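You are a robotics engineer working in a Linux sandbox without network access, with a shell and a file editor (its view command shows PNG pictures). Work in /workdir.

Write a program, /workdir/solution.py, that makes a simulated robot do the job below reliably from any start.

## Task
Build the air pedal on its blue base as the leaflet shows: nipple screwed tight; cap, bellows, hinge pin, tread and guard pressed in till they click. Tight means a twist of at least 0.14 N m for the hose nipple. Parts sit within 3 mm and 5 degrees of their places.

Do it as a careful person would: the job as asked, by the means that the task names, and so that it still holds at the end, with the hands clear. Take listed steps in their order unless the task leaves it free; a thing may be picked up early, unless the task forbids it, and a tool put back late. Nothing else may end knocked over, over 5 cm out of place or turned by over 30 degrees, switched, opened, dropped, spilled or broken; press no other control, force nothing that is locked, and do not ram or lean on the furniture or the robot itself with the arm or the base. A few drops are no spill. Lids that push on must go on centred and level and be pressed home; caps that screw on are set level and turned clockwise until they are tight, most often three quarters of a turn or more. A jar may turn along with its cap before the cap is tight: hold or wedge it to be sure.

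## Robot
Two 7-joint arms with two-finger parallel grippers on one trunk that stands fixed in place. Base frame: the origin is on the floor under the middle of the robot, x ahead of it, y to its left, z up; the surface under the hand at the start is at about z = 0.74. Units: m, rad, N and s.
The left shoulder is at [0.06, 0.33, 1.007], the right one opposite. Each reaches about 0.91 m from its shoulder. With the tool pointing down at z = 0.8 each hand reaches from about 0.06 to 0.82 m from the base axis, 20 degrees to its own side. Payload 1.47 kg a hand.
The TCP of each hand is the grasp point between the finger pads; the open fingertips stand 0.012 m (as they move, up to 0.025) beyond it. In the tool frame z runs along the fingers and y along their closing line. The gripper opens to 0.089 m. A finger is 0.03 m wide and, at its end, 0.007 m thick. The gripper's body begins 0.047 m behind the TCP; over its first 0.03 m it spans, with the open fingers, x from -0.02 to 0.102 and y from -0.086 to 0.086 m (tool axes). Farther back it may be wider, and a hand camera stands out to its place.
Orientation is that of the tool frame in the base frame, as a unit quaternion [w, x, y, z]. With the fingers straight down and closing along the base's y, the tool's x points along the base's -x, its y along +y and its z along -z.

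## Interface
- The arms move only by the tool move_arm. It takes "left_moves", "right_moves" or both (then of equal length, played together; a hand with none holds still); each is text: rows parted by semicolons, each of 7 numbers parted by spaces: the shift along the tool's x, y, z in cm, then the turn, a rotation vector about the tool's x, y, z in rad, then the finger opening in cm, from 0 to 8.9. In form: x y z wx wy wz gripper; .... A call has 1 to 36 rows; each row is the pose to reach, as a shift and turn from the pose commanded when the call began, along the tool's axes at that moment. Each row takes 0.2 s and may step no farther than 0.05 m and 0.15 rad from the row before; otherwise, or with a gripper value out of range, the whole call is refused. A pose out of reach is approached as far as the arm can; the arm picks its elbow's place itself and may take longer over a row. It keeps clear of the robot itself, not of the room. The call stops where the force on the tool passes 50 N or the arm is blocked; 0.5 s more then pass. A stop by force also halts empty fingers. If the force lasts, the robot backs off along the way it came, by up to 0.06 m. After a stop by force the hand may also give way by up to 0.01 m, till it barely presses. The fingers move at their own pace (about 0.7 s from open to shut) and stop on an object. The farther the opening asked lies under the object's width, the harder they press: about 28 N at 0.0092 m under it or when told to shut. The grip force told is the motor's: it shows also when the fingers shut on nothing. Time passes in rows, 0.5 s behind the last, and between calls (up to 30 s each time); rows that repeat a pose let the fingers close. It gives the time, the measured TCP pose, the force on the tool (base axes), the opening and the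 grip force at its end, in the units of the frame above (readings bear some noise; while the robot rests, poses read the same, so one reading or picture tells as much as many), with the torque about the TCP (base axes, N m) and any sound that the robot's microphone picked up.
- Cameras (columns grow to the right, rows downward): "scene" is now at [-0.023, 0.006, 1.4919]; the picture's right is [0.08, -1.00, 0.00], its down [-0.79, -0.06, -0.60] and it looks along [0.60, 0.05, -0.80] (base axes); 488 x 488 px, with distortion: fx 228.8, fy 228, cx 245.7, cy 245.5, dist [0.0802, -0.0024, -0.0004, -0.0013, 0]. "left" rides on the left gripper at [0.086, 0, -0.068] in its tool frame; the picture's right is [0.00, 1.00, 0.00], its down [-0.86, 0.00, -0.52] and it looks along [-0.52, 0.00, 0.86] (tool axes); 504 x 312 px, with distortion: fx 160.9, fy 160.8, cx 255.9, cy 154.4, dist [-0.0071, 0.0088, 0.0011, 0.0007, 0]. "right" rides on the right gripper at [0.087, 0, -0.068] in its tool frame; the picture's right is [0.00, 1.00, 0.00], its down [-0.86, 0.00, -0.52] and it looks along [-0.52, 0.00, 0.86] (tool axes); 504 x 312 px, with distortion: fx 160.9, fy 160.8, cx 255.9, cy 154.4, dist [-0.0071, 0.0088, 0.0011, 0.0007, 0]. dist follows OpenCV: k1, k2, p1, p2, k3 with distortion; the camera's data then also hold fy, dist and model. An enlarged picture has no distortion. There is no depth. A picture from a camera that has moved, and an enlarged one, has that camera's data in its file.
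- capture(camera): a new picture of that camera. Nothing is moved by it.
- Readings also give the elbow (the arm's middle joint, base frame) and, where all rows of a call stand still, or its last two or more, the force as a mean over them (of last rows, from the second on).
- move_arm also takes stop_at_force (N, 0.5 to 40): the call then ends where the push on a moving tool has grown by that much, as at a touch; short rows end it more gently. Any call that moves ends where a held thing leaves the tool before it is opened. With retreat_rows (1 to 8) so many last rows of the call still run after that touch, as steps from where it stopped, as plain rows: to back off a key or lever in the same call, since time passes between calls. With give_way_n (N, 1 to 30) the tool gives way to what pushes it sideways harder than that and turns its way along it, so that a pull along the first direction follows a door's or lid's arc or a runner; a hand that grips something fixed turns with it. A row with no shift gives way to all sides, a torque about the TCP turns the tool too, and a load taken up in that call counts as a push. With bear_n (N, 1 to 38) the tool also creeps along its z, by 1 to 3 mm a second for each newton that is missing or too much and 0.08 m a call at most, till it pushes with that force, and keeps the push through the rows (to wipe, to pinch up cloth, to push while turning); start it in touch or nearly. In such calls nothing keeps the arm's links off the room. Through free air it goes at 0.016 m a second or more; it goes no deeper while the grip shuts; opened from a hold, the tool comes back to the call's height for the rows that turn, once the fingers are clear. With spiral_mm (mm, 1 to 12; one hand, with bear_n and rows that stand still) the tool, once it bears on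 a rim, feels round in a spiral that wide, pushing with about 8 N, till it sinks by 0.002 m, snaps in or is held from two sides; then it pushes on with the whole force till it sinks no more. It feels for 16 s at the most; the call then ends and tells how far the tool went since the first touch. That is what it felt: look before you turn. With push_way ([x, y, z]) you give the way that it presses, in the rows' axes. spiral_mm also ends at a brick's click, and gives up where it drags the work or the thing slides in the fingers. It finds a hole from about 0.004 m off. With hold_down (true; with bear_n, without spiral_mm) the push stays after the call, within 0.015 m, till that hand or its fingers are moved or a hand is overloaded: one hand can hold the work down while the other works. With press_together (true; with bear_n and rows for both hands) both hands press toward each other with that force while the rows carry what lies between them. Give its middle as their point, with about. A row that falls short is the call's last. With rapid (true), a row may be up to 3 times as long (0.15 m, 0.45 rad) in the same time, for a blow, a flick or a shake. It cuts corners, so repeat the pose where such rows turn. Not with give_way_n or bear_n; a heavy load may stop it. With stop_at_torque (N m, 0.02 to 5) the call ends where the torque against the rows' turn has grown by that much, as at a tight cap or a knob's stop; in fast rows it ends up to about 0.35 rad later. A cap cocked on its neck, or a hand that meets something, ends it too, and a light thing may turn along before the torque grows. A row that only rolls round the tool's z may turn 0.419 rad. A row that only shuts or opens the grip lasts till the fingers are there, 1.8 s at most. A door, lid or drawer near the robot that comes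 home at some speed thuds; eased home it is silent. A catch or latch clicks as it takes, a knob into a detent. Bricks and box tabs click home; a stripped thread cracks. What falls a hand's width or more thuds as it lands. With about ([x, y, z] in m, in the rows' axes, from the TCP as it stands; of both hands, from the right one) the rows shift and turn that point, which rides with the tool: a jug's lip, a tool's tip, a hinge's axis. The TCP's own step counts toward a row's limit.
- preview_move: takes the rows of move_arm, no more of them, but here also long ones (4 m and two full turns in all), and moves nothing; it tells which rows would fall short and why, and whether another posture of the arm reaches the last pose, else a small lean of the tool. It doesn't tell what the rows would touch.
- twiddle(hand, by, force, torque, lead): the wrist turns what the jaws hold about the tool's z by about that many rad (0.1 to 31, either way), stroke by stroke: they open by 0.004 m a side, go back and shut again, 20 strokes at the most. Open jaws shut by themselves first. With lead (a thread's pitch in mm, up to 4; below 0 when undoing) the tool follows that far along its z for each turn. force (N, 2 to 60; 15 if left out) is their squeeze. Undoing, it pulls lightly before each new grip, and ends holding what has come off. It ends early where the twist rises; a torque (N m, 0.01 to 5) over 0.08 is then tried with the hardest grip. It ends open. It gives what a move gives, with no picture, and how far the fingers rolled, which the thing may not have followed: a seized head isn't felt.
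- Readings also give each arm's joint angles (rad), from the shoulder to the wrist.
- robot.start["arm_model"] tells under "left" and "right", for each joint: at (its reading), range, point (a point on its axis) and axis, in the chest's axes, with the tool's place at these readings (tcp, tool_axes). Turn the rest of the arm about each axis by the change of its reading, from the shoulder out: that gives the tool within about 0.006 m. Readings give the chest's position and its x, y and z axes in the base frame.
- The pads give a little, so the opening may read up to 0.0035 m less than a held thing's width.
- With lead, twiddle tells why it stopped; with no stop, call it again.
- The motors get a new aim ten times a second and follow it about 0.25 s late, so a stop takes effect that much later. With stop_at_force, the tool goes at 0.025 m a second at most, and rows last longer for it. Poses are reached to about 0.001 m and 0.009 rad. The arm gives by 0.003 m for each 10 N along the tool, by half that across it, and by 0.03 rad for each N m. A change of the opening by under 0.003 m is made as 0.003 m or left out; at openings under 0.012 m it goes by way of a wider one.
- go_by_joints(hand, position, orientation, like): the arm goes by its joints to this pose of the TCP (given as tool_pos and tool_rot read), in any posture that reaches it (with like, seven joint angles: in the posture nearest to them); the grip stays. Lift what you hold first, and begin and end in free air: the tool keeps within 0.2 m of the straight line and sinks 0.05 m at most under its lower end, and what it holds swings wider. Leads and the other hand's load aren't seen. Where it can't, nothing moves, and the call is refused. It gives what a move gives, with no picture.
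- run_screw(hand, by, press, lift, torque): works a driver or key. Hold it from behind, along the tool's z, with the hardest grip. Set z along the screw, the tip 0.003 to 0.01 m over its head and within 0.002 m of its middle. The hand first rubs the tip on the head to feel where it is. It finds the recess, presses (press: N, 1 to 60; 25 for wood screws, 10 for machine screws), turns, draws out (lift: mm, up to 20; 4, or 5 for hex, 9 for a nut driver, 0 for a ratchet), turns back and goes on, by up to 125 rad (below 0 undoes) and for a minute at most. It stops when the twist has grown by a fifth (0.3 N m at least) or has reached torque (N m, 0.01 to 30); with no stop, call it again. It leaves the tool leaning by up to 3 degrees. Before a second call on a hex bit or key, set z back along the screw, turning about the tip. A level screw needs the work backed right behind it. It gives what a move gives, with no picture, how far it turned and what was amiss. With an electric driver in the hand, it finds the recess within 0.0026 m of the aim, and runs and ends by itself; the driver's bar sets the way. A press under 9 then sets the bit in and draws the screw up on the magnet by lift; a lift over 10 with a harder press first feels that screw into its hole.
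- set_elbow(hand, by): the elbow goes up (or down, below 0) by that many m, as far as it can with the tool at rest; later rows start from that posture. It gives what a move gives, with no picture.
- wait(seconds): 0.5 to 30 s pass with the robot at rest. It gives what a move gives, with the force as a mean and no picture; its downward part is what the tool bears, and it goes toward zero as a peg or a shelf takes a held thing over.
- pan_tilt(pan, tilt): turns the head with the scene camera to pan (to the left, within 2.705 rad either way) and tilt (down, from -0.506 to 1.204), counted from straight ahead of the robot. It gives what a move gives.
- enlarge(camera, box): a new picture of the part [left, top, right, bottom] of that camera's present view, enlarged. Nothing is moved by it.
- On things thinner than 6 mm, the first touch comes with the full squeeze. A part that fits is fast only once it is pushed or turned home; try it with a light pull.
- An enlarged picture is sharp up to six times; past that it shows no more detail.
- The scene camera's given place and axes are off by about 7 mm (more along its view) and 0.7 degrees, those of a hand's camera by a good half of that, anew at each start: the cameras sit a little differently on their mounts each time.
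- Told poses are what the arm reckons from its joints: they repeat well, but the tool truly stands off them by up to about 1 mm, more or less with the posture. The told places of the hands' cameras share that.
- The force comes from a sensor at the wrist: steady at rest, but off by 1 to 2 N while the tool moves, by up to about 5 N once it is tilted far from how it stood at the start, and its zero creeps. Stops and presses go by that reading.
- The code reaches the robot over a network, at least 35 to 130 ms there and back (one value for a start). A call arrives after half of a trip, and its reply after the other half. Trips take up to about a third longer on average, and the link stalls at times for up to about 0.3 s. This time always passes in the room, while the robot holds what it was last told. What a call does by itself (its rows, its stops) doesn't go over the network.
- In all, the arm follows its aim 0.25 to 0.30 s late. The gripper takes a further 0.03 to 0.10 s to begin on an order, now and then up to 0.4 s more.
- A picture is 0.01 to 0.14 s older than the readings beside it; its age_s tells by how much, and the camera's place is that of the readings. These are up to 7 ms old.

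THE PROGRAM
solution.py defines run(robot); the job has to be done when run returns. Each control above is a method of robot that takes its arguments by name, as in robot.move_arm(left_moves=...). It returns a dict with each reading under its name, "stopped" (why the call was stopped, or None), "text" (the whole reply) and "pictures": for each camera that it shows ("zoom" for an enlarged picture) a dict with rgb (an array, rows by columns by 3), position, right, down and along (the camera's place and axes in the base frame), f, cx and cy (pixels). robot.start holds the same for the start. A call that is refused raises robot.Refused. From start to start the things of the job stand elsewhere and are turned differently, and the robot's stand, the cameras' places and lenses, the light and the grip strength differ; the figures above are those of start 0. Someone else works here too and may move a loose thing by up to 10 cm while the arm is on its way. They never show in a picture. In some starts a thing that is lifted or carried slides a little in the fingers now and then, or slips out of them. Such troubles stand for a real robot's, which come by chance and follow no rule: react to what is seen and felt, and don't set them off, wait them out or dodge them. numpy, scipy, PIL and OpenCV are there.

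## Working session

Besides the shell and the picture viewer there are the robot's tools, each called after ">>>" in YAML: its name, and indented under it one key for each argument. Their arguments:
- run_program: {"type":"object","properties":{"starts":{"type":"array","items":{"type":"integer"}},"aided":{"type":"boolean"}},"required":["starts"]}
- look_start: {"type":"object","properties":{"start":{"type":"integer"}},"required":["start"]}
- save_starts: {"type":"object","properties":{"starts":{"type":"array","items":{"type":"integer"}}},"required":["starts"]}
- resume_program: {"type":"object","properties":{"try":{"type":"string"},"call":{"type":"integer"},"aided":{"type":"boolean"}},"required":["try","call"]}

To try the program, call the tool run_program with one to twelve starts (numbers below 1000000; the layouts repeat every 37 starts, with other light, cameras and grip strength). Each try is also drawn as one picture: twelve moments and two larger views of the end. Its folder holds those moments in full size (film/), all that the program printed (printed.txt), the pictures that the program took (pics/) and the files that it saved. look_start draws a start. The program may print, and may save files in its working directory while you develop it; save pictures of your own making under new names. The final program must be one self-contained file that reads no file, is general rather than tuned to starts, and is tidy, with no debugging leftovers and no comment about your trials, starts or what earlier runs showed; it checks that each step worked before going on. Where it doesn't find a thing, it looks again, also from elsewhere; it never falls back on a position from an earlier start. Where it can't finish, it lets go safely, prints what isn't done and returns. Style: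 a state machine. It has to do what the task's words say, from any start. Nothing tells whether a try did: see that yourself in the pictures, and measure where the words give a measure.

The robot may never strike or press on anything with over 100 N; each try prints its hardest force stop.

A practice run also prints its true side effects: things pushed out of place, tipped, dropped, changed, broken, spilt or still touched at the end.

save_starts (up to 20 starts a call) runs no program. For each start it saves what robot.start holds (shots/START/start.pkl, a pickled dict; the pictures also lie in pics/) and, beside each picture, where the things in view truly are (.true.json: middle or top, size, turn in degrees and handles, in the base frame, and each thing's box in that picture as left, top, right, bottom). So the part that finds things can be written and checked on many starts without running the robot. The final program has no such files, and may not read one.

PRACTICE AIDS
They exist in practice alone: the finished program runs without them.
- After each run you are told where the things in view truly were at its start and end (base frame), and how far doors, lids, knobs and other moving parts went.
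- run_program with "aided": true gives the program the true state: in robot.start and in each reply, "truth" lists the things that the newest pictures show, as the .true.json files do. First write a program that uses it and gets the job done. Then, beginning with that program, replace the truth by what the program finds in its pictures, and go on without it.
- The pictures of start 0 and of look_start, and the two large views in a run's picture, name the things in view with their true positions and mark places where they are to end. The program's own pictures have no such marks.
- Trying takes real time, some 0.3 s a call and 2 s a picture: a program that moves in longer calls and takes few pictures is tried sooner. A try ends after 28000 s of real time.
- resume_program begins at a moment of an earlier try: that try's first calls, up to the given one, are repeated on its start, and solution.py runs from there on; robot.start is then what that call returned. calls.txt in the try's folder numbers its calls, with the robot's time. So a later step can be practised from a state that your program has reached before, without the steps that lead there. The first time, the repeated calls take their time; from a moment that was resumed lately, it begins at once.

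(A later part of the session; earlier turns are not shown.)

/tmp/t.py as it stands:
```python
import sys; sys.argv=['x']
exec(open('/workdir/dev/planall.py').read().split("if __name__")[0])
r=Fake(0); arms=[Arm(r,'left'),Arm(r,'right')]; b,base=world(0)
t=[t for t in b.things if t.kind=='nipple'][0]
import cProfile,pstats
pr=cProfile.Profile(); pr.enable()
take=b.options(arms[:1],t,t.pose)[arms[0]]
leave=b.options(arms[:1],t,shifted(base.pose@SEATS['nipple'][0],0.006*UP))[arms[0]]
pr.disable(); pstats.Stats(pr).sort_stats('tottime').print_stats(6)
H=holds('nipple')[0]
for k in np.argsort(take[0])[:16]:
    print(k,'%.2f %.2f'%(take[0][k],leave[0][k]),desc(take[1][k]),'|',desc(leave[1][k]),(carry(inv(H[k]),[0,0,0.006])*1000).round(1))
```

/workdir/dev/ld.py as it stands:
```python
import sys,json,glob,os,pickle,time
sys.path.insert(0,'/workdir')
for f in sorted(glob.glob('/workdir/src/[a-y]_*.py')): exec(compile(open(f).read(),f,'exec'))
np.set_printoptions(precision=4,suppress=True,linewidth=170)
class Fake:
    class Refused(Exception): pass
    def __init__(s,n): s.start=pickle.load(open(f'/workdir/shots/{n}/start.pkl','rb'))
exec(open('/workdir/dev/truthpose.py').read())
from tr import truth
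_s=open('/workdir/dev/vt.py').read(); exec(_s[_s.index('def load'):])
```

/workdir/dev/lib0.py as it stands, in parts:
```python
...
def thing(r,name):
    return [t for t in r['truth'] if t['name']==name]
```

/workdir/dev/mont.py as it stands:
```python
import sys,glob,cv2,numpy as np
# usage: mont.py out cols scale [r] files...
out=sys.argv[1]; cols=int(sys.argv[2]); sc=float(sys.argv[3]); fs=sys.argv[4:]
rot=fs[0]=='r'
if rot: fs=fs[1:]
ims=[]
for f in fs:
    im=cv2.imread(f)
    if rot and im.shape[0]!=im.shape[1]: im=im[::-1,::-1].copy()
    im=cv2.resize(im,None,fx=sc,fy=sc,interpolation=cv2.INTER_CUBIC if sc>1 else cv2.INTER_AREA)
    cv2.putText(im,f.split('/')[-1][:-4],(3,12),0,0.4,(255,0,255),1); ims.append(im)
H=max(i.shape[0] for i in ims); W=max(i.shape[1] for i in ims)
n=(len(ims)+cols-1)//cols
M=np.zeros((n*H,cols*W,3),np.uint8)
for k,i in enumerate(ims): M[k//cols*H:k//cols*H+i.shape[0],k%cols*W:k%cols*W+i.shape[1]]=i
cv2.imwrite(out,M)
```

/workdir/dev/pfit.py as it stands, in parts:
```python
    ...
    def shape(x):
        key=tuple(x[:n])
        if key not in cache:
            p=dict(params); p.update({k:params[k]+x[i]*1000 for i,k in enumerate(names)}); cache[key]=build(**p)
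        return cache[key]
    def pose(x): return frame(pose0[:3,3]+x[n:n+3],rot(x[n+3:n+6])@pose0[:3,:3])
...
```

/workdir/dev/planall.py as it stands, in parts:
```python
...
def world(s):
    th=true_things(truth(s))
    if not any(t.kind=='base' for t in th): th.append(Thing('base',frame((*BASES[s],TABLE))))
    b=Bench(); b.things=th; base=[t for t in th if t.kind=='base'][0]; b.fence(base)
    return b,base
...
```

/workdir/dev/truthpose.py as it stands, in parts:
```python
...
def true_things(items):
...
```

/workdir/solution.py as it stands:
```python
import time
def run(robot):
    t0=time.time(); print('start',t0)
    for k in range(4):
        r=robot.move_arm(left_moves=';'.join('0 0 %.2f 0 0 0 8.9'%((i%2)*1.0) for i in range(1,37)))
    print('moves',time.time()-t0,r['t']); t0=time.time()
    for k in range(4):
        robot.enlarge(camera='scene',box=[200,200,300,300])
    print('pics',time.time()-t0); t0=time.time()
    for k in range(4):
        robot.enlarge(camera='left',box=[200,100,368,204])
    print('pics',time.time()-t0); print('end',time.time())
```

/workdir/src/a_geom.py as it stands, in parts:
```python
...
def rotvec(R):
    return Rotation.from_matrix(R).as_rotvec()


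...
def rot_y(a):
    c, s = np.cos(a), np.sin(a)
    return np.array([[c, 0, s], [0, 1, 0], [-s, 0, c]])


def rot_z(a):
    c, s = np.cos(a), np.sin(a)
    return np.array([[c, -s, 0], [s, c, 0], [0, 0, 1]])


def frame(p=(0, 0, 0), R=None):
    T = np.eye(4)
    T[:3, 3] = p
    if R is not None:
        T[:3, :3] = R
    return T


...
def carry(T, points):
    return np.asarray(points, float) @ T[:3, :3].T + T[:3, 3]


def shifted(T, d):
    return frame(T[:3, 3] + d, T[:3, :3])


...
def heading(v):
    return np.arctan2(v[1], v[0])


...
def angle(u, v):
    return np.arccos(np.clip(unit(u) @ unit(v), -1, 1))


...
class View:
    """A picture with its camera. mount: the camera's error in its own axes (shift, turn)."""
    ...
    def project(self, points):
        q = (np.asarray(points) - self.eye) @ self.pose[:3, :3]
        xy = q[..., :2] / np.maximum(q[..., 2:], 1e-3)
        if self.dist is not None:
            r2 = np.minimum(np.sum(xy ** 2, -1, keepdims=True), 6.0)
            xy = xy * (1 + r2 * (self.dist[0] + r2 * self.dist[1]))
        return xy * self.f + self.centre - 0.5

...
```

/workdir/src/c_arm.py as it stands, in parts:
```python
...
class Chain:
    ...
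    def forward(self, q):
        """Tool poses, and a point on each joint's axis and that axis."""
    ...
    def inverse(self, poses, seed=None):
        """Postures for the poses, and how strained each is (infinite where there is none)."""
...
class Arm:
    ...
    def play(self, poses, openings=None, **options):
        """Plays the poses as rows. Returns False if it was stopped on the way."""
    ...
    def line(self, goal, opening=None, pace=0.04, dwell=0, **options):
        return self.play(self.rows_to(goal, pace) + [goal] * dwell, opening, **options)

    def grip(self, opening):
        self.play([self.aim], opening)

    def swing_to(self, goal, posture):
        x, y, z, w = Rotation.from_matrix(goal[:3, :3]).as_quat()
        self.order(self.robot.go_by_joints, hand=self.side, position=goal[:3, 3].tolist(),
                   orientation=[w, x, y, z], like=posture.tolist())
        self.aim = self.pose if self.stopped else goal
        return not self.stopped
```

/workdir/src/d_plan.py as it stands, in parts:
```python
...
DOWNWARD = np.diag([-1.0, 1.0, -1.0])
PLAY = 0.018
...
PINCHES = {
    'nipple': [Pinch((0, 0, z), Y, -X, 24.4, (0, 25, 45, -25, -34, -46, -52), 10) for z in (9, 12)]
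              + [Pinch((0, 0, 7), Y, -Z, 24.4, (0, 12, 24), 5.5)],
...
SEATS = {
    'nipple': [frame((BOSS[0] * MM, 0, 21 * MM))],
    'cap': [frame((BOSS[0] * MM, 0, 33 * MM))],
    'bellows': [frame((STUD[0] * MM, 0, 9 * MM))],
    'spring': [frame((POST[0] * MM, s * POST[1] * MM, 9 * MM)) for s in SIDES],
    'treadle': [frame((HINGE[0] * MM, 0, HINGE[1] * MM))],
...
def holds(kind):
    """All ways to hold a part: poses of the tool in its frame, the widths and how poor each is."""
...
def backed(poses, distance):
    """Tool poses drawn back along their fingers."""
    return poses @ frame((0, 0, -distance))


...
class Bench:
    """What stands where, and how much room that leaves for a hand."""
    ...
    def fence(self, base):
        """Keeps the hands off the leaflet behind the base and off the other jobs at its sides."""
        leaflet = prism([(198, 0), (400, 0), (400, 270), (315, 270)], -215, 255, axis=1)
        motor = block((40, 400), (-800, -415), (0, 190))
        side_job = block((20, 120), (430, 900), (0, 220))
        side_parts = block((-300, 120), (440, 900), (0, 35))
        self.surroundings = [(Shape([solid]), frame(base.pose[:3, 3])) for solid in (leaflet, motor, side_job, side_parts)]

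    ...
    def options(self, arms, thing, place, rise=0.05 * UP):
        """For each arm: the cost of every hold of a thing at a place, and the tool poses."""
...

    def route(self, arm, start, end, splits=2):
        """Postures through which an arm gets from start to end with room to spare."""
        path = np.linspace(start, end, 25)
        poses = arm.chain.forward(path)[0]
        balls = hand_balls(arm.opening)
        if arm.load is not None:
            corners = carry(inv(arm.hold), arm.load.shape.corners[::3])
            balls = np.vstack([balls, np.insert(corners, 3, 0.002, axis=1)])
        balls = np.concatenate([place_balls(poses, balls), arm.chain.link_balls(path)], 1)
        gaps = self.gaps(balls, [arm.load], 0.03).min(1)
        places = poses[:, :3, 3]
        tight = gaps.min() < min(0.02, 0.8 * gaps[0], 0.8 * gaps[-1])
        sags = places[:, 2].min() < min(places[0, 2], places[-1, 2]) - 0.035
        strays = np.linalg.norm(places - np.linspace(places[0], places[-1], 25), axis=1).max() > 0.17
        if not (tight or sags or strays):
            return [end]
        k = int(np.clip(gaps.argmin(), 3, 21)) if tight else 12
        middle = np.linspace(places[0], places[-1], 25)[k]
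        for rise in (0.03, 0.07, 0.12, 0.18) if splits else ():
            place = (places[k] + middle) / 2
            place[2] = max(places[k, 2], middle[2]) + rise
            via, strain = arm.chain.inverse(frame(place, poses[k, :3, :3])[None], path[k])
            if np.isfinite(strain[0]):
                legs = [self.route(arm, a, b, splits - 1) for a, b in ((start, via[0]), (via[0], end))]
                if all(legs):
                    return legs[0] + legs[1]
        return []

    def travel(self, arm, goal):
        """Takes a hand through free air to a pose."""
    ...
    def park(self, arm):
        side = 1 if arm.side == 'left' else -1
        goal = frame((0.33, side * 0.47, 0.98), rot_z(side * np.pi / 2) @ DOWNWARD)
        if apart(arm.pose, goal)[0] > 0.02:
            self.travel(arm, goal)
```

```bash
cd /workdir; sed -i "s/-25, -34, -46, -52), 10) for z in (9, 12)/-25, -34, -46, -52), 10) for z in (9, 12, 18)/" src/d_plan.py; sed -i 's/np.argsort(take\[0\])/np.argsort(take[0]+leave[0])/' /tmp/t.py; python3 /tmp/t.py | tail -16 | head -6
cat > dev/mk.sh <<'E'
#!/bin/bash
cat /workdir/src/[a-y]_*.py "$@" > /workdir/solution.py
E
cat > dev/x0.py <<'E'


import time, pickle
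np.set_printoptions(precision=4,suppress=True,linewidth=170)
def extra(text):
    return ' | '.join(l for l in text.split('\n') if not l.startswith(('t:','left_','right_','chest','head','left joints','right joints')))
class Lab:
    def __init__(s,robot):
        s.robot=robot; s.arms=[Arm(robot,'left'),Arm(robot,'right')]; s.L,s.R=s.arms
        s.bench=Bench(); s.items={}; s.base=None
        for a in s.arms: a.asked=a.opening if a.opening>0.085 else a.asked
    def see(s,show=()):
        r=s.robot.capture(camera='scene'); items=r['truth']
        s.bench.things=true_things(items)
        for t in s.bench.things:
            if t.kind in show: print('  TRUE',t.kind,t.raw['centre'],'yaw',t.raw['yaw'],'tilt',t.raw['tilt'],t.raw['foot_top_z'])
        b=s.get('base')
        if b:
            s.base=b
            if not s.bench.surroundings: s.bench.fence(b)
    def get(s,kind,i=0):
        l=[t for t in s.bench.things if t.kind==kind]
        return l[i] if len(l)>i else None
    def st(s,arm,tag):
        print('%s %s: pos %s err %s F %s M %s open %.4f %s | %s'%(tag,arm.side[0],arm.pose[:3,3],((arm.pose[:3,3]-arm.aim[:3,3])*1000).round(1),arm.force,arm.torque,arm.opening,arm.stopped or '',extra(arm.text)[:330]))
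    def zoom(s,arm,P,half=42,show=()):
        if arm is None:
            cam='scene'; v=View(s.robot.start['pictures']['scene']); v.dist=s.robot.start['pictures']['scene'].get('dist'); u=v.project(np.array(P))+0.5; hw=hh=half; W=H=488
        else:
            cam=arm.side; d=carry(inv(arm.pose),P)-[0.0865,0,-0.068]
            x,y,z=d[1],d@np.array([-0.8561,0,-0.5169]),d@np.array([-0.5169,0,0.8561])
            u=[252+161*x/z,156+161*y/z]; hw=half; hh=half*312/504; W,H=504,312
        a=np.clip(u[0],hw,W-hw); b=np.clip(u[1],hh,H-hh)
        r=s.robot.enlarge(camera=cam,box=[int(round(k)) for k in(a-hw,b-hh,a+hw,b+hh)])
        for t in true_things(r.get('truth',[])):
            if t.kind in show: print('  TRUE',t.kind,t.raw['centre'],'yaw',t.raw['yaw'],'tilt',t.raw['tilt'],t.raw['foot_top_z'])
        return r
    def best(s,thing,seat,arms,rise=0.05*UP):
        take=s.bench.options(arms,thing,thing.pose); leave=s.bench.options(arms,thing,seat,rise)
        c=[((take[a][0]+leave[a][0]).min(),i) for i,a in enumerate(arms)]; a=arms[min(c)[1]]
        k=(take[a][0]+leave[a][0]).argmin(); print('plan',thing.kind,a.side,k,min(c)[0],desc(take[a][1][k]),'|',desc(leave[a][1][k]))
        return a,holds(thing.kind)[1][k],take[a][1][k],leave[a][1][k]
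    def pick(s,arm,thing,width,tool,squeeze=0.012):
        s.bench.travel(arm,backed(tool,0.06)); arm.line(arm.aim,min(width+PLAY,WIDEST),dwell=2); s.zoom(arm,thing.middle,max(42,thing.shape.radius*1300))
        arm.line(tool,pace=0.02); s.st(arm,'down'); arm.grip(max(0,width-squeeze)); s.st(arm,'grip')
        arm.load=thing; arm.hold=inv(thing.pose)@tool
        arm.line(shifted(tool,0.06*UP),dwell=1); s.st(arm,'lift')
    def lookat(s,arm,P,yaw,elev,dist,half=42,show=()):
        d=rot_z(rad(yaw))@np.array([np.cos(rad(elev)),0,-np.sin(rad(elev))]); R=rot_z(rad(yaw))@rot_y(-rad(max(0,45-elev)))@DOWNWARD
        s.bench.travel(arm,frame(np.array(P)-dist*d-R@[0.0865,0,-0.068],R)); arm.play([arm.aim]*2); s.zoom(arm,P,half,show)
def desc(T):
    return 'tilt %3d yaw %4d cam%s'%(np.degrees(angle(T[:3,2],-UP)),np.degrees(heading(-T[:3,0])),'^' if T[2,0]>0.01 else 'v')
E
cat > dev/x1.py <<'E'
def run(robot):
    s=Lab(robot); b=s.bench; s.see()
    for a in s.arms: b.park(a); s.st(a,'park')
    s.see(); t=s.get('nipple'); seat=s.base.pose@SEATS['nipple'][0]
    arm,w,tool,place=s.best(t,shifted(seat,0.005*UP),s.arms)
    s.pick(arm,t,w,tool); s.zoom(arm,carry(arm.pose,[0,0,0.018]),50,['nipple'])
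    b.travel(arm,shifted(place,0.04*UP)); arm.line(shifted(place,0.010*UP),dwell=2); s.st(arm,'hover'); s.zoom(arm,carry(seat,[0,0,0.01]),60,['nipple'])
    other=s.arms[arm is s.L]
    arm.line(shifted(place,-0.004*UP),pace=0.001,stop_at_force=4); s.st(arm,'touch'); s.zoom(arm,carry(seat,[0,0,0.01]),60,['nipple','base'])
    s.zoom(None,carry(seat,[0,0,0.01]),42)
    arm.grip(w+0.012); s.st(arm,'open'); arm.load=None
    arm.line(backed(arm.aim,0.06),dwell=1); s.zoom(arm,carry(seat,[0,0,0.01]),42,['nipple','base'])
    print(robot.wait(seconds=0.5)['t'])
E
bash dev/mk.sh dev/truthpose.py dev/x0.py dev/x1.py
```

```text
39 0.47 0.33 tilt  46 yaw -156 cam^ | tilt  44 yaw   44 camv [ 1.   0.  26.6]
36 0.37 0.44 tilt  34 yaw   24 camv | tilt  56 yaw  157 cam^ [-1.   0.  23.3]
41 0.53 0.30 tilt  52 yaw -156 cam^ | tilt  38 yaw   44 camv [ 0.8  0.  28.2]
27 0.51 0.36 tilt  52 yaw -156 cam^ | tilt  38 yaw  -45 camv [-2.9  0.  23.5]
25 0.46 0.44 tilt  46 yaw -156 cam^ | tilt  44 yaw   44 camv [-3.1  0.  22.3]
13 0.49 0.46 tilt  52 yaw -156 cam^ | tilt  38 yaw  -45 camv [-4.8  0.  21.1]
```

>>> run_program:
  starts: [0]
  aided: true

```text
start 0: the program crashed; ended at 13 s after 12 calls; force stops 0; side effects: fp nipple is still touched; picture: runs/011_start0/film.png
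truly, at the start (base frame, m): return spring middle [0.729, 0.003, 0.755], turned -79.0 degrees; return spring middle [0.673, -0.165, 0.755], turned -70.0 degrees; pedal treadle middle [0.663, 0.154, 0.753], turned 91.0 degrees; hose nipple middle [0.471, -0.1, 0.752], turned -156.0 degrees; dust cap middle [0.429, -0.05, 0.747], turned -69.0 degrees; air bellows middle [0.416, 0.058, 0.755], turned -24.0 degrees; hinge pin middle [0.51, -0.241, 0.757], turned -40.0 degrees; ribbed tread middle [0.389, 0.177, 0.746], turned 147.0 degrees; toe guard middle [0.661, 0.289, 0.765], turned -36.0 degrees; tread rest middle [0.54, 0.235, 0.748], turned -90.0 degrees; pedal base middle [0.594, 0.0, 0.763], turned -90.0 degrees; pedal parts board middle [0.54, -0.23, 0.75], turned -51.0 degrees; shaft cap middle [0.532, 0.464, 0.756], turned -90.0 degrees
truly, at the end (base frame, m): return spring middle [0.729, 0.003, 0.755], turned -79.0 degrees; return spring middle [0.673, -0.165, 0.755], turned -70.0 degrees; pedal treadle middle [0.663, 0.154, 0.753], turned 91.0 degrees; hose nipple middle [0.471, -0.1, 0.812], turned -62.0 degrees; dust cap middle [0.429, -0.05, 0.747], turned -69.0 degrees; air bellows middle [0.416, 0.058, 0.755], turned -24.0 degrees; hinge pin middle [0.51, -0.241, 0.757], turned -40.0 degrees; ribbed tread middle [0.389, 0.177, 0.746], turned 147.0 degrees; toe guard middle [0.661, 0.289, 0.765], turned -36.0 degrees; pedal base middle [0.594, 0.0, 0.763], turned -90.0 degrees; pedal parts board middle [0.54, -0.23, 0.75], turned -51.0 degrees; green spade terminal middle [0.509, -0.586, 0.743], turned -180.0 degrees; green motor wire middle [0.576, -0.509, 0.748]; black spade terminal middle [0.549, -0.586, 0.743], turned -180.0 degrees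; tread rest middle [0.54, 0.235, 0.748], turned -90.0 degrees; black motor wire middle [0.598, -0.525, 0.75]
park l: pos [0.3292 0.4704 0.9795] err [-0.8  0.4 -0.5] F [-0.2  0.4 -0.1] M [-0.05 -0.03  0.01] open 0.0888  | 
park r: pos [ 0.3296 -0.4708  0.9802] err [-0.4 -0.8  0.2] F [ 0.2 -0.1  0. ] M [0.01 0.03 0.  ] open 0.0888  | 
plan nipple left 6 0.4251479924147035 tilt  25 yaw   24 camv | tilt  65 yaw -135 cam^
down l: pos [ 0.4731 -0.0989  0.7714] err [0.2 0.2 0.7] F [0.  0.9 0.6] M [-0.14  0.05 -0.06] open 0.0425  | 
grip l: pos [ 0.4728 -0.0984  0.7707] err [-0.1  0.7 -0. ] F [-0.3  1.   0.3] M [-0.12 -0.01 -0.05] open 0.0241  | 
lift l: pos [ 0.4728 -0.0988  0.8312] err [-0.1  0.3  0.5] F [-0.2  0.8 -0.3] M [-0.12  0.   -0.06] open 0.0241  | 
  TRUE nipple [0.471, -0.1, 0.812] yaw -62.0 tilt 90 [0.8, 0.825]
Traceback (most recent call last):
  File "solution.py", line 538, in order
    self.note(control(**arguments))
              ~~~~~~~^^^^^^^^^^^^^
Refused: it found no way there; nothing moved

During handling of the above exception, another exception occurred:

Traceback (most recent call last):
  File "solution.py", line 949, in run
    b.travel(arm,shifted(place,0.04*UP)); arm.line(shifted(place,0.010*UP),dwell=2); s.st(arm,'hover'); s.zoom(arm,carry(seat,[0,0,0.01]),60,['nipple'])
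    ~~~~~~~~^^^^^^^^^^^^^^^^^^^^^^^^^^^^
  File "solution.py", line 856, in travel
    if not arm.swing_to(goal if k == len(stages) else arm.chain.forward(posture[None])[0][0], posture):
           ~~~~~~~~~~~~^^^^^^^^^^^^^^^^^^^^^^^^^^^^^^^^^^^^^^^^^^^^^^^^^^^^^^^^^^^^^^^^^^^^^^^^^^^^^^^
  File "solution.py", line 574, in swing_to
    self.order(self.robot.go_by_joints, hand=self.side, position=goal[:3, 3].tolist(),
    ~~~~~~~~~~^^^^^^^^^^^^^^^^^^^^^^^^^^^^^^^^^^^^^^^^^^^^^^^^^^^^^^^^^^^^^^^^^^^^^^^^
  File "solution.py", line 540, in order
    raise Setback('the %s arm refused: %s' % (self.side, refusal))
<run_path>.Setback: the left arm refused: it found no way there; nothing moved
```

```bash
cd /workdir; cat runs/011_start0/calls.txt | cut -c1-260; python3 dev/mont.py /tmp/m.png 2 1.3 r runs/011_start0/pics/*zoom.png
```

```text
1 0.1 s capture
2 2.2 s go_by_joints
3 4.2 s go_by_joints
4 4.3 s capture
5 7.5 s go_by_joints
6 9.1 s move_arm
7 9.2 s enlarge
8 10.4 s move_arm
9 11.6 s move_arm
10 12.8 s move_arm
11 12.8 s enlarge
```

View /tmp/m.png

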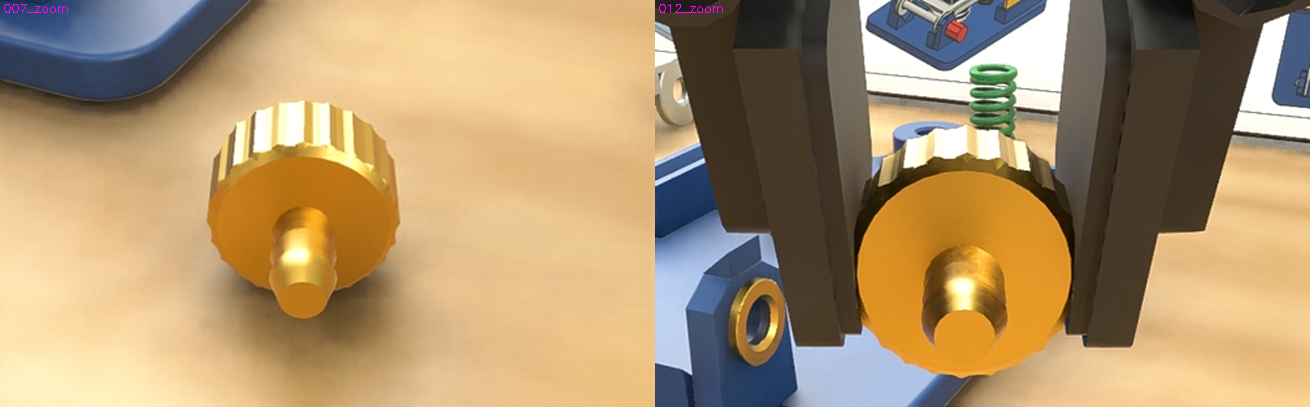

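```bash
cd /workdir; cat > /tmp/t2.py <<'E'
import sys; sys.argv=['x']
exec(open('/workdir/dev/planall.py').read().split("if __name__")[0])
r=Fake(0); arms=[Arm(r,'left'),Arm(r,'right')]; b,base=world(0); a=arms[0]
t=[t for t in b.things if t.kind=='nipple'][0]
take=b.options([a],t,t.pose)[a]; leave=b.options([a],t,shifted(base.pose@SEATS['nipple'][0],0.005*UP))[a]
k=6; print(take[0][k],leave[0][k])
q0,s0=a.chain.inverse(shifted(take[1][k],0.06*UP)[None]); q1,s1=a.chain.inverse(shifted(leave[1][k],0.04*UP)[None]); print(q0,s0,q1,s1)
a.opening=0.024; a.load=t; a.hold=holds('nipple')[0][k]
print(b.route(a,q0[0],q1[0]))
print(a.chain.forward(np.linspace(q0[0],q1[0],9))[0][:,:3,3]); print(a.chain.forward(q1)[1])
E
python3 /tmp/t2.py
```

```text
0.25822643529758804 inf
[[ 0.9876  0.5274 -0.0705  1.7871 -0.5535  0.8065 -1.4109]] [0.0138] [[ 0.2155  1.2724  0.2564  0.7     0.1395  2.135  -2.6134]] [inf]
[array([ 0.7815,  0.6251,  0.0368,  1.4595, -0.3283,  1.33  , -1.7641]), array([ 0.4476,  0.9458,  0.166 ,  1.0222, -0.0438,  1.8502, -2.2481]), array([ 0.2155,  1.2724,  0.2564,  0.7   ,  0.1395,  2.135 , -2.6134])]
[[ 0.4729 -0.0991  0.8307]
 [ 0.4972 -0.0676  0.8146]
 [ 0.511  -0.0364  0.7988]
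 [ 0.516  -0.0074  0.7853]
 [ 0.5148  0.0184  0.7758]
 [ 0.5102  0.041   0.7718]
 [ 0.5047  0.0616  0.7744]
 [ 0.5005  0.0826  0.7838]
 [ 0.4986  0.1067  0.7994]]
[[[0.0599 0.33   1.007 ]
  [0.0599 0.33   1.007 ]
  [0.3334 0.2703 1.0931]
  [0.3452 0.254  1.0446]
  [0.6726 0.1406 0.9871]
  [0.6726 0.1406 0.9871]
  [0.6262 0.1077 0.8778]]]
```

```bash
cd /workdir; sed -i 's/^take=b.options/b.things.remove(base); take=b.options/' /tmp/t2.py; python3 /tmp/t2.py
```

```text
0.25822643529758804 0.16692155711711548
[[ 0.9876  0.5274 -0.0705  1.7871 -0.5535  0.8065 -1.4109]] [0.0138] [[ 0.9262  1.0898 -0.1824  1.135  -1.0447  1.2667  2.1433]] [0.05]
[array([ 0.9262,  1.0898, -0.1824,  1.135 , -1.0447,  1.2667,  2.1433])]
[[ 0.4729 -0.0991  0.8307]
 [ 0.4992 -0.0903  0.8235]
 [ 0.5253 -0.0804  0.8174]
 [ 0.5508 -0.0696  0.8127]
 [ 0.5755 -0.0582  0.8094]
 [ 0.599  -0.0466  0.8078]
 [ 0.6211 -0.035   0.8077]
 [ 0.6415 -0.0238  0.8093]
 [ 0.6598 -0.0132  0.8124]]
[[[ 0.0599  0.33    1.007 ]
  [ 0.0599  0.33    1.007 ]
  [ 0.216   0.1225  1.1426]
  [ 0.238   0.1091  1.0968]
  [ 0.4688 -0.1138  0.954 ]
  [ 0.4688 -0.1138  0.954 ]
  [ 0.5638 -0.1092  0.8757]]]
```

```bash
cd /workdir; python3 - <<'E'
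s=open('dev/x0.py').read()
s=s.replace("        s.bench.things=true_things(items)\n","""        new=true_things(items); kinds={t.kind for t in new}
        s.bench.things=new+[t for t in s.bench.things if t.kind not in kinds]
        if 'base' not in kinds: print('no base in',[t['name'] for t in items])
""")
open('dev/x0.py','w').write(s)
E
cat > dev/x1.py <<'E'
def run(robot):
    print([k for k in robot.start])
    s=Lab(robot); a=s.L; a.asked=0.012
    g=a.chain.forward(np.array([[0.9262,1.0898,-0.1824,1.135,-1.0447,1.2667,2.1433]]))[0][0]
    home=a.pose; qh=a.joints
    def t(T,q,tag):
        q=a.chain.inverse(T[None],q)[0][0]
        try: a.swing_to(T,q); print(tag,'ok',a.joints-q,a.text[:12]); return True
        except Setback as e: print(tag,e)
    q=np.array([0.9262,1.0898,-0.1824,1.135,-1.0447,1.2667,2.1433])
    for h in (0,0.02,0.05,0.1):
        if t(shifted(g,h*UP),q,'goal+%.2f'%h): break
    else:
        for h in (0.02,0.05,0.1):
            a.line(shifted(home,h*UP))
            if t(shifted(g,h*UP),q,'both+%.2f'%h): break
    for h in (0.05,0.03,0.01,0,-0.01,-0.02):
        t(shifted(g,h*UP),q,'down %.2f'%h)
    t(home,qh,'home')
E
bash dev/mk.sh dev/truthpose.py dev/x0.py dev/x1.py
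```

```text
(no output)
```

>>> resume_program:
  try: "011_start0"
  call: 11
  aided: true

```text
start 0: the program ran to its end; ended at 18 s after 17 calls; force stops 0; side effects: fp nipple is still touched; picture: runs/012_start0/film.png
truly, at the start (base frame, m): return spring middle [0.729, 0.003, 0.755], turned -79.0 degrees; return spring middle [0.673, -0.165, 0.755], turned -70.0 degrees; pedal treadle middle [0.663, 0.154, 0.753], turned 91.0 degrees; hose nipple middle [0.471, -0.1, 0.752], turned -156.0 degrees; dust cap middle [0.429, -0.05, 0.747], turned -69.0 degrees; air bellows middle [0.416, 0.058, 0.755], turned -24.0 degrees; hinge pin middle [0.51, -0.241, 0.757], turned -40.0 degrees; ribbed tread middle [0.389, 0.177, 0.746], turned 147.0 degrees; toe guard middle [0.661, 0.289, 0.765], turned -36.0 degrees; tread rest middle [0.54, 0.235, 0.748], turned -90.0 degrees; pedal base middle [0.594, 0.0, 0.763], turned -90.0 degrees; pedal parts board middle [0.54, -0.23, 0.75], turned -51.0 degrees; shaft cap middle [0.532, 0.464, 0.756], turned -90.0 degrees
truly, at the end (base frame, m): return spring middle [0.729, 0.003, 0.755], turned -79.0 degrees; return spring middle [0.673, -0.165, 0.755], turned -70.0 degrees; pedal treadle middle [0.663, 0.154, 0.753], turned 91.0 degrees; hose nipple middle [0.471, -0.1, 0.813], turned -62.0 degrees; dust cap middle [0.429, -0.05, 0.747], turned -69.0 degrees; air bellows middle [0.416, 0.058, 0.755], turned -24.0 degrees; hinge pin middle [0.51, -0.241, 0.757], turned -40.0 degrees; ribbed tread middle [0.389, 0.177, 0.746], turned 147.0 degrees; toe guard middle [0.661, 0.289, 0.765], turned -36.0 degrees; pedal base middle [0.594, 0.0, 0.763], turned -90.0 degrees; pedal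 parts board middle [0.54, -0.23, 0.75], turned -51.0 degrees; green spade terminal middle [0.509, -0.586, 0.743], turned -180.0 degrees; green motor wire middle [0.576, -0.509, 0.748]; black spade terminal middle [0.549, -0.586, 0.743], turned -180.0 degrees; tread rest middle [0.54, 0.235, 0.748], turned -90.0 degrees; black motor wire middle [0.598, -0.525, 0.75]
['stopped', 'text', 't', 'left_tool_pos', 'left_tool_rot', 'left_contact_force', 'left_ft_torque', 'left_opening', 'left_grasp_force', 'left_joint angles', 'left_elbow', 'right_tool_pos', 'right_tool_rot', 'right_contact_force', 'right_ft_torque', 'right_opening', 'right_grasp_force', 'right_joint angles', 'right_elbow', 'chest position', 'chest axes', 'head pan, tilt', '5.03 times; it has an f, cx and cy of its own', 'truth', 'pictures', 'arm_model']
goal+0.00 the left arm refused: it found no way there; nothing moved
goal+0.02 the left arm refused: it found no way there; nothing moved
goal+0.05 the left arm refused: it found no way there; nothing moved
goal+0.10 the left arm refused: it found no way there; nothing moved
both+0.02 the left arm refused: it found no way there; nothing moved
both+0.05 the left arm refused: it found no way there; nothing moved
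both+0.10 the left arm refused: it found no way there; nothing moved
down 0.05 the left arm refused: it found no way there; nothing moved
down 0.03 the left arm refused: it found no way there; nothing moved
down 0.01 the left arm refused: it found no way there; nothing moved
down 0.00 the left arm refused: it found no way there; nothing moved
down -0.01 the left arm refused: it found no way there; nothing moved
down -0.02 the left arm refused: it found no way there; nothing moved
home ok [-0.0222 -0.0007  0.0259 -0.0024 -0.0149  0.0044  0.0092] t: 17.7
left
```

```bash
cd /workdir; cat > dev/x1.py <<'E'
def run(robot):
    s=Lab(robot); a=s.L; a.asked=0.012
    q=np.array([0.9262,1.0898,-0.1824,1.135,-1.0447,1.2667,2.1433])
    a.line(shifted(a.aim,0.05*UP)); qh=a.joints
    g=shifted(a.chain.forward(q[None])[0][0],0.07*UP); q=a.chain.inverse(g[None],q)[0][0]
    path=np.linspace(qh,q,26)[1:]; P=a.chain.forward(path)[0]
    rows=';'.join(' '.join('%.4f'%v for v in (*(inv(a.aim)@T)[:3,3]*100,*rotvec((inv(a.aim)@T)[:3,:3]),1.2)) for T in P)
    print(robot.preview_move(left_moves=rows)['text'][-500:])
    for k in (24,20,16,12,8,4):
        try: a.swing_to(P[k],path[k]); print(k,'ok',a.joints-path[k],a.text[:8]); break
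        except Setback as e: print(k,e)
    for k in range(k+2,25,2):
        try: a.swing_to(P[k],path[k]); print(k,'ok',a.joints-path[k],a.text[:8])
        except Setback as e: print(k,e)
    a.line(g); s.st(a,'line'); print(a.joints,q)
    try: a.swing_to(g,q); print('ok',a.joints-q,a.text[:8])
    except Setback as e: print(e)
E
bash dev/mk.sh dev/truthpose.py dev/x0.py dev/x1.py
```

```text
(no output)
```

>>> resume_program:
  try: "011_start0"
  call: 11

```text
start 0: the program ran to its end; ended at 22 s after 8 calls; force stops 0; side effects: fp nipple is still touched; picture: runs/013_start0/film.png
truly, at the start (base frame, m): return spring middle [0.729, 0.003, 0.755], turned -79.0 degrees; return spring middle [0.673, -0.165, 0.755], turned -70.0 degrees; pedal treadle middle [0.663, 0.154, 0.753], turned 91.0 degrees; hose nipple middle [0.471, -0.1, 0.752], turned -156.0 degrees; dust cap middle [0.429, -0.05, 0.747], turned -69.0 degrees; air bellows middle [0.416, 0.058, 0.755], turned -24.0 degrees; hinge pin middle [0.51, -0.241, 0.757], turned -40.0 degrees; ribbed tread middle [0.389, 0.177, 0.746], turned 147.0 degrees; toe guard middle [0.661, 0.289, 0.765], turned -36.0 degrees; tread rest middle [0.54, 0.235, 0.748], turned -90.0 degrees; pedal base middle [0.594, 0.0, 0.763], turned -90.0 degrees; pedal parts board middle [0.54, -0.23, 0.75], turned -51.0 degrees; shaft cap middle [0.532, 0.464, 0.756], turned -90.0 degrees
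truly, at the end (base frame, m): return spring middle [0.729, 0.003, 0.755], turned -79.0 degrees; return spring middle [0.673, -0.165, 0.755], turned -70.0 degrees; pedal treadle middle [0.663, 0.154, 0.753], turned 91.0 degrees; hose nipple middle [0.673, 0.0, 0.885], turned -136.0 degrees; dust cap middle [0.429, -0.05, 0.747], turned -69.0 degrees; air bellows middle [0.416, 0.058, 0.755], turned -24.0 degrees; hinge pin middle [0.51, -0.241, 0.757], turned -40.0 degrees; ribbed tread middle [0.389, 0.177, 0.746], turned 147.0 degrees; toe guard middle [0.661, 0.289, 0.765], turned -36.0 degrees; pedal base middle [0.594, 0.0, 0.763], turned -90.0 degrees; leaflet middle [0.871, 0.022, 0.873], turned -89.0 degrees; pedal parts board middle [0.54, -0.23, 0.75], turned -51.0 degrees; tread rest middle [0.54, 0.235, 0.748], turned -90.0 degrees; green spade terminal middle [0.509, -0.586, 0.743], turned -180.0 degrees; green motor wire middle [0.576, -0.509, 0.748]; black spade terminal middle [0.549, -0.586, 0.743], turned -180.0 degrees
left hand would fall short: row 23, 24, 25 (row 23: joint 7 at its end (1 is at the shoulder); short by 0.004 m and 1.763 rad; another posture of the arm reaches the last pose)
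24 the left arm refused: it found no way there; nothing moved
20 ok [ 0.0061 -0.002  -0.0103  0.0025  0.01   -0.0082 -0.0047] t: 18.3

22 ok [ 0.0095 -0.0007 -0.0161  0.0019  0.0124 -0.0078 -0.0039] t: 19.4

24 ok [ 0.0139  0.0007 -0.0218  0.0013  0.0167 -0.0084 -0.0051] t: 20.5

line l: pos [ 0.6599 -0.0134  0.8823] err [ 0.1  0.1 -0. ] F [-0.8  2.2 -0.6] M [-0.19 -0.07 -0.31] open 0.0241  | 
[ 0.946  0.958 -0.202  1.182 -1.025  1.299  2.058] [ 0.9321  0.9573 -0.1802  1.1787 -1.0417  1.3084  2.0631]
ok [ 0.0139  0.0007 -0.0218  0.0013  0.0167 -0.0094 -0.0051] t: 22.1
```

```bash
cd /workdir; python3 - <<'E'
s=open('src/d_plan.py').read()
s=s.replace("        if not (tight or sags or strays):","        if not (tight or sags or strays or np.abs(end - start).max() > 2.8):")
s=s.replace("for rise in (0.03, 0.07, 0.12, 0.18) if splits","for rise in (0.02, 0.06, 0.11, 0.18) if splits").replace("splits=2","splits=3")
open('src/d_plan.py','w').write(s)
E
cat > dev/x1.py <<'E'
def run(robot):
    s=Lab(robot); b=s.bench; s.see()
    for a in s.arms: b.park(a)
    s.see(); t=s.get('nipple'); seat=s.base.pose@SEATS['nipple'][0]
    arm,w,tool,place=s.best(t,shifted(seat,0.005*UP),s.arms)
    s.pick(arm,t,w,tool); s.zoom(arm,carry(arm.pose,[0,0,0.018]),50,['nipple'])
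    b.travel(arm,shifted(place,0.04*UP)); arm.line(shifted(place,0.010*UP),dwell=2); s.st(arm,'hover'); s.zoom(arm,carry(seat,[0,0,0.01]),60,['nipple'])
    other=s.arms[arm is s.L]
    arm.line(shifted(place,-0.004*UP),pace=0.001,stop_at_force=4); s.st(arm,'touch'); s.zoom(arm,carry(seat,[0,0,0.01]),60,['nipple','base'])
    s.zoom(None,carry(seat,[0,0,0.01]),42)
    arm.grip(w+0.012); s.st(arm,'open'); arm.load=None
    arm.line(backed(arm.aim,0.06),dwell=1); s.zoom(arm,carry(seat,[0,0,0.01]),42,['nipple','base'])
    print(robot.wait(seconds=0.5)['t'])
E
bash dev/mk.sh dev/truthpose.py dev/x0.py dev/x1.py
```

```text
(no output)
```

>>> run_program:
  starts: [0]
  aided: true

```text
start 0: the program ran to its end; ended at 25 s after 22 calls; force stops 0; side effects: none; picture: runs/014_start0/film.png
truly, at the start (base frame, m): return spring middle [0.729, 0.003, 0.755], turned -79.0 degrees; return spring middle [0.673, -0.165, 0.755], turned -70.0 degrees; pedal treadle middle [0.663, 0.154, 0.753], turned 91.0 degrees; hose nipple middle [0.471, -0.1, 0.752], turned -156.0 degrees; dust cap middle [0.429, -0.05, 0.747], turned -69.0 degrees; air bellows middle [0.416, 0.058, 0.755], turned -24.0 degrees; hinge pin middle [0.51, -0.241, 0.757], turned -40.0 degrees; ribbed tread middle [0.389, 0.177, 0.746], turned 147.0 degrees; toe guard middle [0.661, 0.289, 0.765], turned -36.0 degrees; tread rest middle [0.54, 0.235, 0.748], turned -90.0 degrees; pedal base middle [0.594, 0.0, 0.763], turned -90.0 degrees; pedal parts board middle [0.54, -0.23, 0.75], turned -51.0 degrees; shaft cap middle [0.532, 0.464, 0.756], turned -90.0 degrees
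truly, at the end (base frame, m): return spring middle [0.729, 0.003, 0.755], turned -79.0 degrees; return spring middle [0.673, -0.165, 0.755], turned -70.0 degrees; pedal treadle middle [0.663, 0.154, 0.753], turned 91.0 degrees; hose nipple middle [0.397, -0.116, 0.752], turned -70.0 degrees; dust cap middle [0.429, -0.05, 0.747], turned -69.0 degrees; air bellows middle [0.416, 0.058, 0.755], turned -24.0 degrees; hinge pin middle [0.51, -0.241, 0.757], turned -40.0 degrees; ribbed tread middle [0.389, 0.177, 0.746], turned 147.0 degrees; toe guard middle [0.661, 0.289, 0.765], turned -36.0 degrees; pedal base middle [0.594, 0.0, 0.763], turned -90.0 degrees; tread rest middle [0.54, 0.235, 0.748], turned -90.0 degrees; leaflet middle [0.871, 0.022, 0.873], turned -89.0 degrees; pedal parts board middle [0.54, -0.23, 0.75], turned -51.0 degrees; green spade terminal middle [0.509, -0.586, 0.743], turned -180.0 degrees; green motor wire middle [0.576, -0.509, 0.748]; black spade terminal middle [0.549, -0.586, 0.743], turned -180.0 degrees
no base in ['return spring', 'return spring', 'pedal treadle', 'hose nipple', 'dust cap', 'air bellows', 'hinge pin', 'ribbed tread', 'toe guard', 'belt pulley', 'carbon brush', 'cooling fan', 'bearing board', 'shaft cap', 'carbon brush', 'shaft collar']
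plan nipple left 36 0.8133074775824005 tilt  34 yaw   24 camv | tilt  56 yaw  157 cam^
down l: pos [ 0.4609 -0.1052  0.7706] err [ 0.3 -0.6 -0.2] F [-0.6  0.7  0.1] M [-0.1  -0.06 -0.08] open 0.0429  | 
grip l: pos [ 0.461  -0.1046  0.7715] err [0.4 0.  0.7] F [-0.4  1.3  0.3] M [-0.18 -0.02 -0.12] open 0.0129  | 
lift l: pos [ 0.4604 -0.1047  0.831 ] err [-0.2 -0.1  0.2] F [-0.4  1.   0. ] M [-0.12 -0.03 -0.1 ] open 0.0129  | 
  TRUE nipple [0.397, -0.116, 0.752] yaw -70.0 tilt 90 [0.735, 0.769]
hover l: pos [0.6555 0.0078 0.7957] err [-0.2  0.6 -0.2] F [-0.2  1.8  1.3] M [-0.04  0.15 -0.26] open 0.0129  | 
  TRUE nipple [0.397, -0.116, 0.752] yaw -70.0 tilt 90 [0.735, 0.769]
touch l: pos [0.6561 0.0073 0.7896] err [0. 0. 0.] F [0.4 1.9 1.8] M [-0.06  0.18 -0.28] open 0.0126 stopped in row 11 (left hand): the force on the tool changed by as much as was asked; the commanded pose now lies on the row's line, as far along as the tool got | stopped in row 11 (left hand): the force on the tool changed by as much as was asked; the commanded pose now lies on the row's line, as far along as the tool got
  TRUE nipple [0.397, -0.116, 0.752] yaw -70.0 tilt 90 [0.735, 0.769]
  TRUE base [0.594, 0.0, 0.763] yaw -90.0 tilt 0 [0.74, 0.787]
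open l: pos [0.6561 0.0073 0.7895] err [ 0.   0.  -0.1] F [0.2 2.  1.3] M [-0.05  0.18 -0.3 ] open 0.0363  | 
  TRUE nipple [0.397, -0.116, 0.752] yaw -70.0 tilt 90 [0.735, 0.769]
  TRUE base [0.594, 0.0, 0.763] yaw -90.0 tilt 0 [0.74, 0.787]
24.7
```

```bash
cd /workdir; python3 dev/mont.py /tmp/m.png 3 1 r runs/014_start0/pics/*zoom.png; cat runs/014_start0/calls.txt | tail -1
```

```text
22 24.7 s wait
```

View /tmp/m.png

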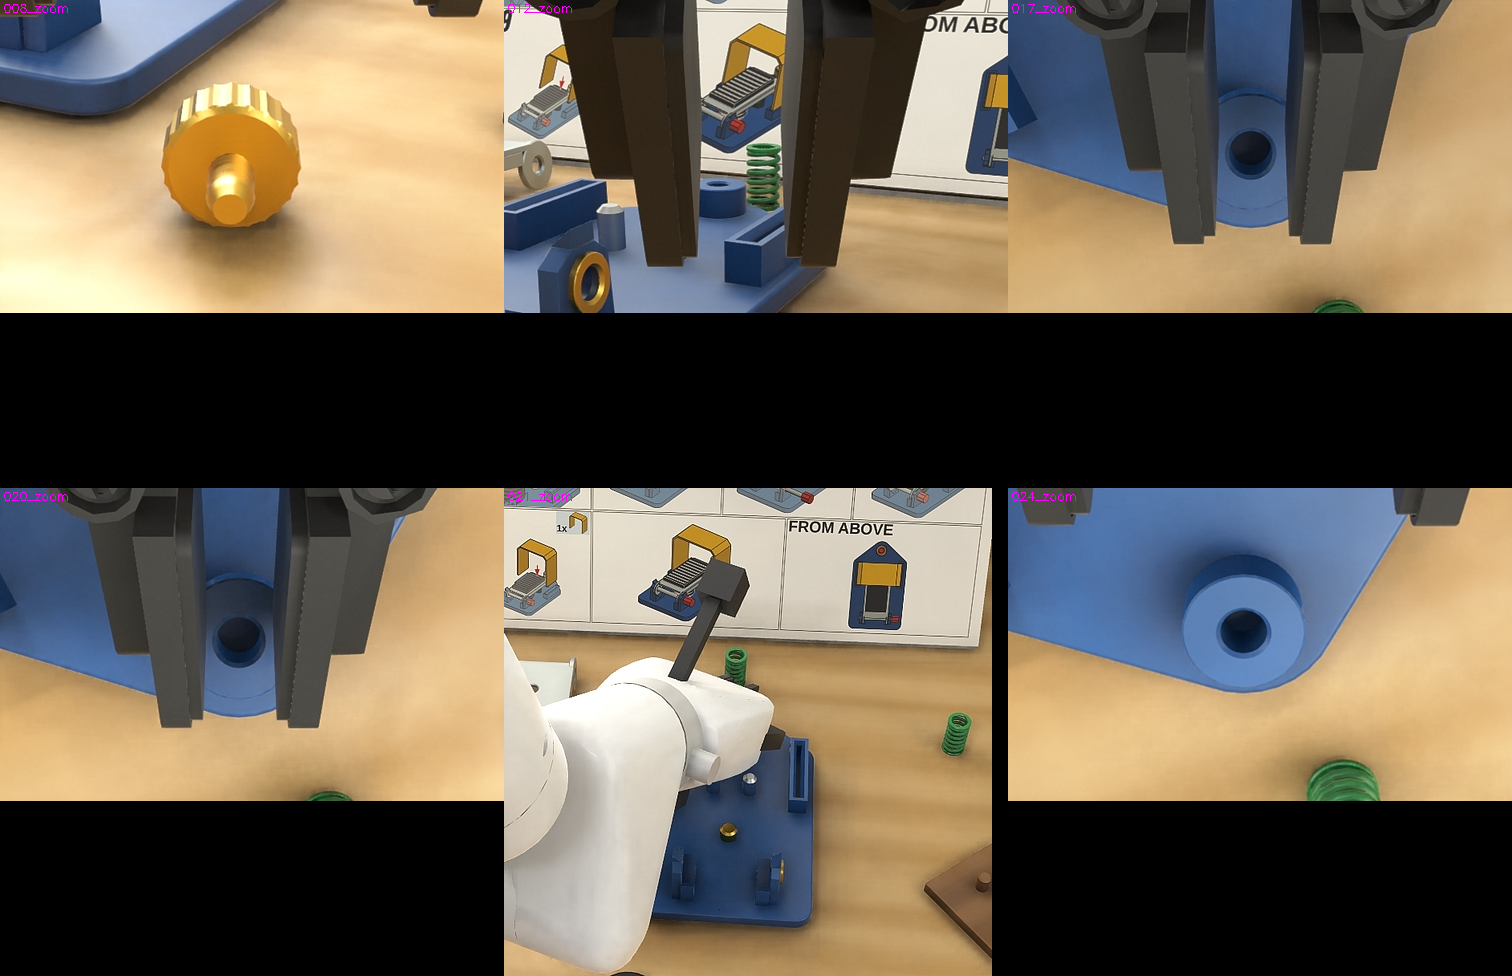

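```bash
cd /workdir; ls runs/014_start0/film; cat runs/014_start0/calls.txt | tr '\n' ';'; python3 - <<'E'
import cv2,glob,numpy as np
fs=sorted(glob.glob('/workdir/runs/014_start0/film/*.png'))
ims=[cv2.imread(f) for f in fs]; print(ims[0].shape)
cv2.imwrite('/tmp/m.png',np.vstack([np.hstack([cv2.resize(i,None,fx=500/i.shape[1],fy=500/i.shape[1]) for i in ims[k:k+3]]) for k in (2,5)]))
E
```

```text
00_0s.png
01_0s.png
02_0s.png
03_4s.png
04_4s.png
05_10s.png
06_10s.png
07_15s.png
08_15s.png
09_21s.png
10_21s.png
11_25s.png
1 0.1 s capture;2 2.2 s go_by_joints;3 4.4 s go_by_joints;4 4.4 s capture;5 8.6 s go_by_joints;6 10.2 s move_arm;7 10.2 s enlarge;8 11.4 s move_arm;9 12.5 s move_arm;10 13.7 s move_arm;11 13.7 s enlarge;12 15.3 s go_by_joints;13 17.0 s go_by_joints;14 18.2 s move_arm;15 18.2 s enlarge;16 21.1 s move_arm;17 21.2 s enlarge;18 21.2 s enlarge;19 22.2 s move_arm;20 23.6 s move_arm;21 23.7 s enlarge;22 24.7 s wait;(400, 640, 3)
```

View /tmp/m.png

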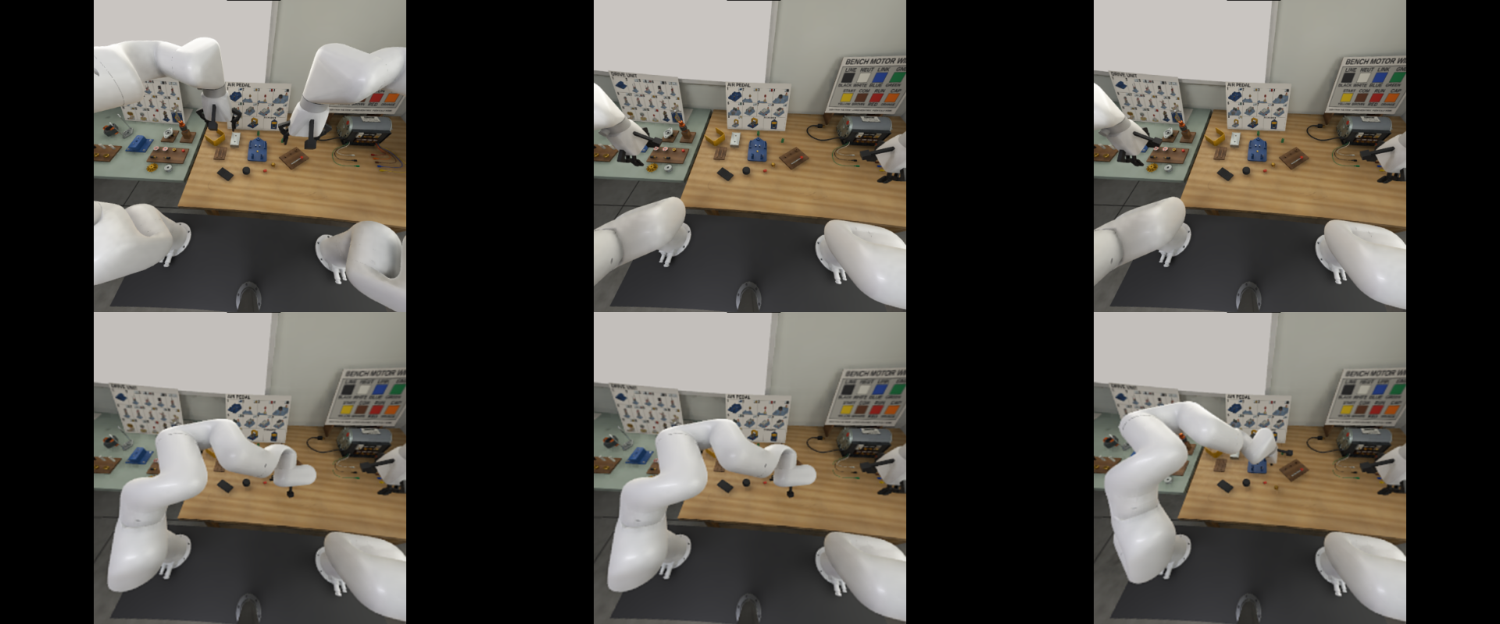

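```bash
cd /workdir; cat > dev/x2.py <<'E'
def run(robot):
    s=Lab(robot); a=s.L; a.asked=0.0424
    P=carry(a.pose,[0,0,0.018])
    s.zoom(a,P,80,['nipple'])
    for g in (0.032,0.027,0.022,0.0124):
        a.grip(g); s.st(a,'g'); s.zoom(a,P,80,['nipple'])
E
bash dev/mk.sh dev/truthpose.py dev/x0.py dev/x2.py
```

```text
(no output)
```

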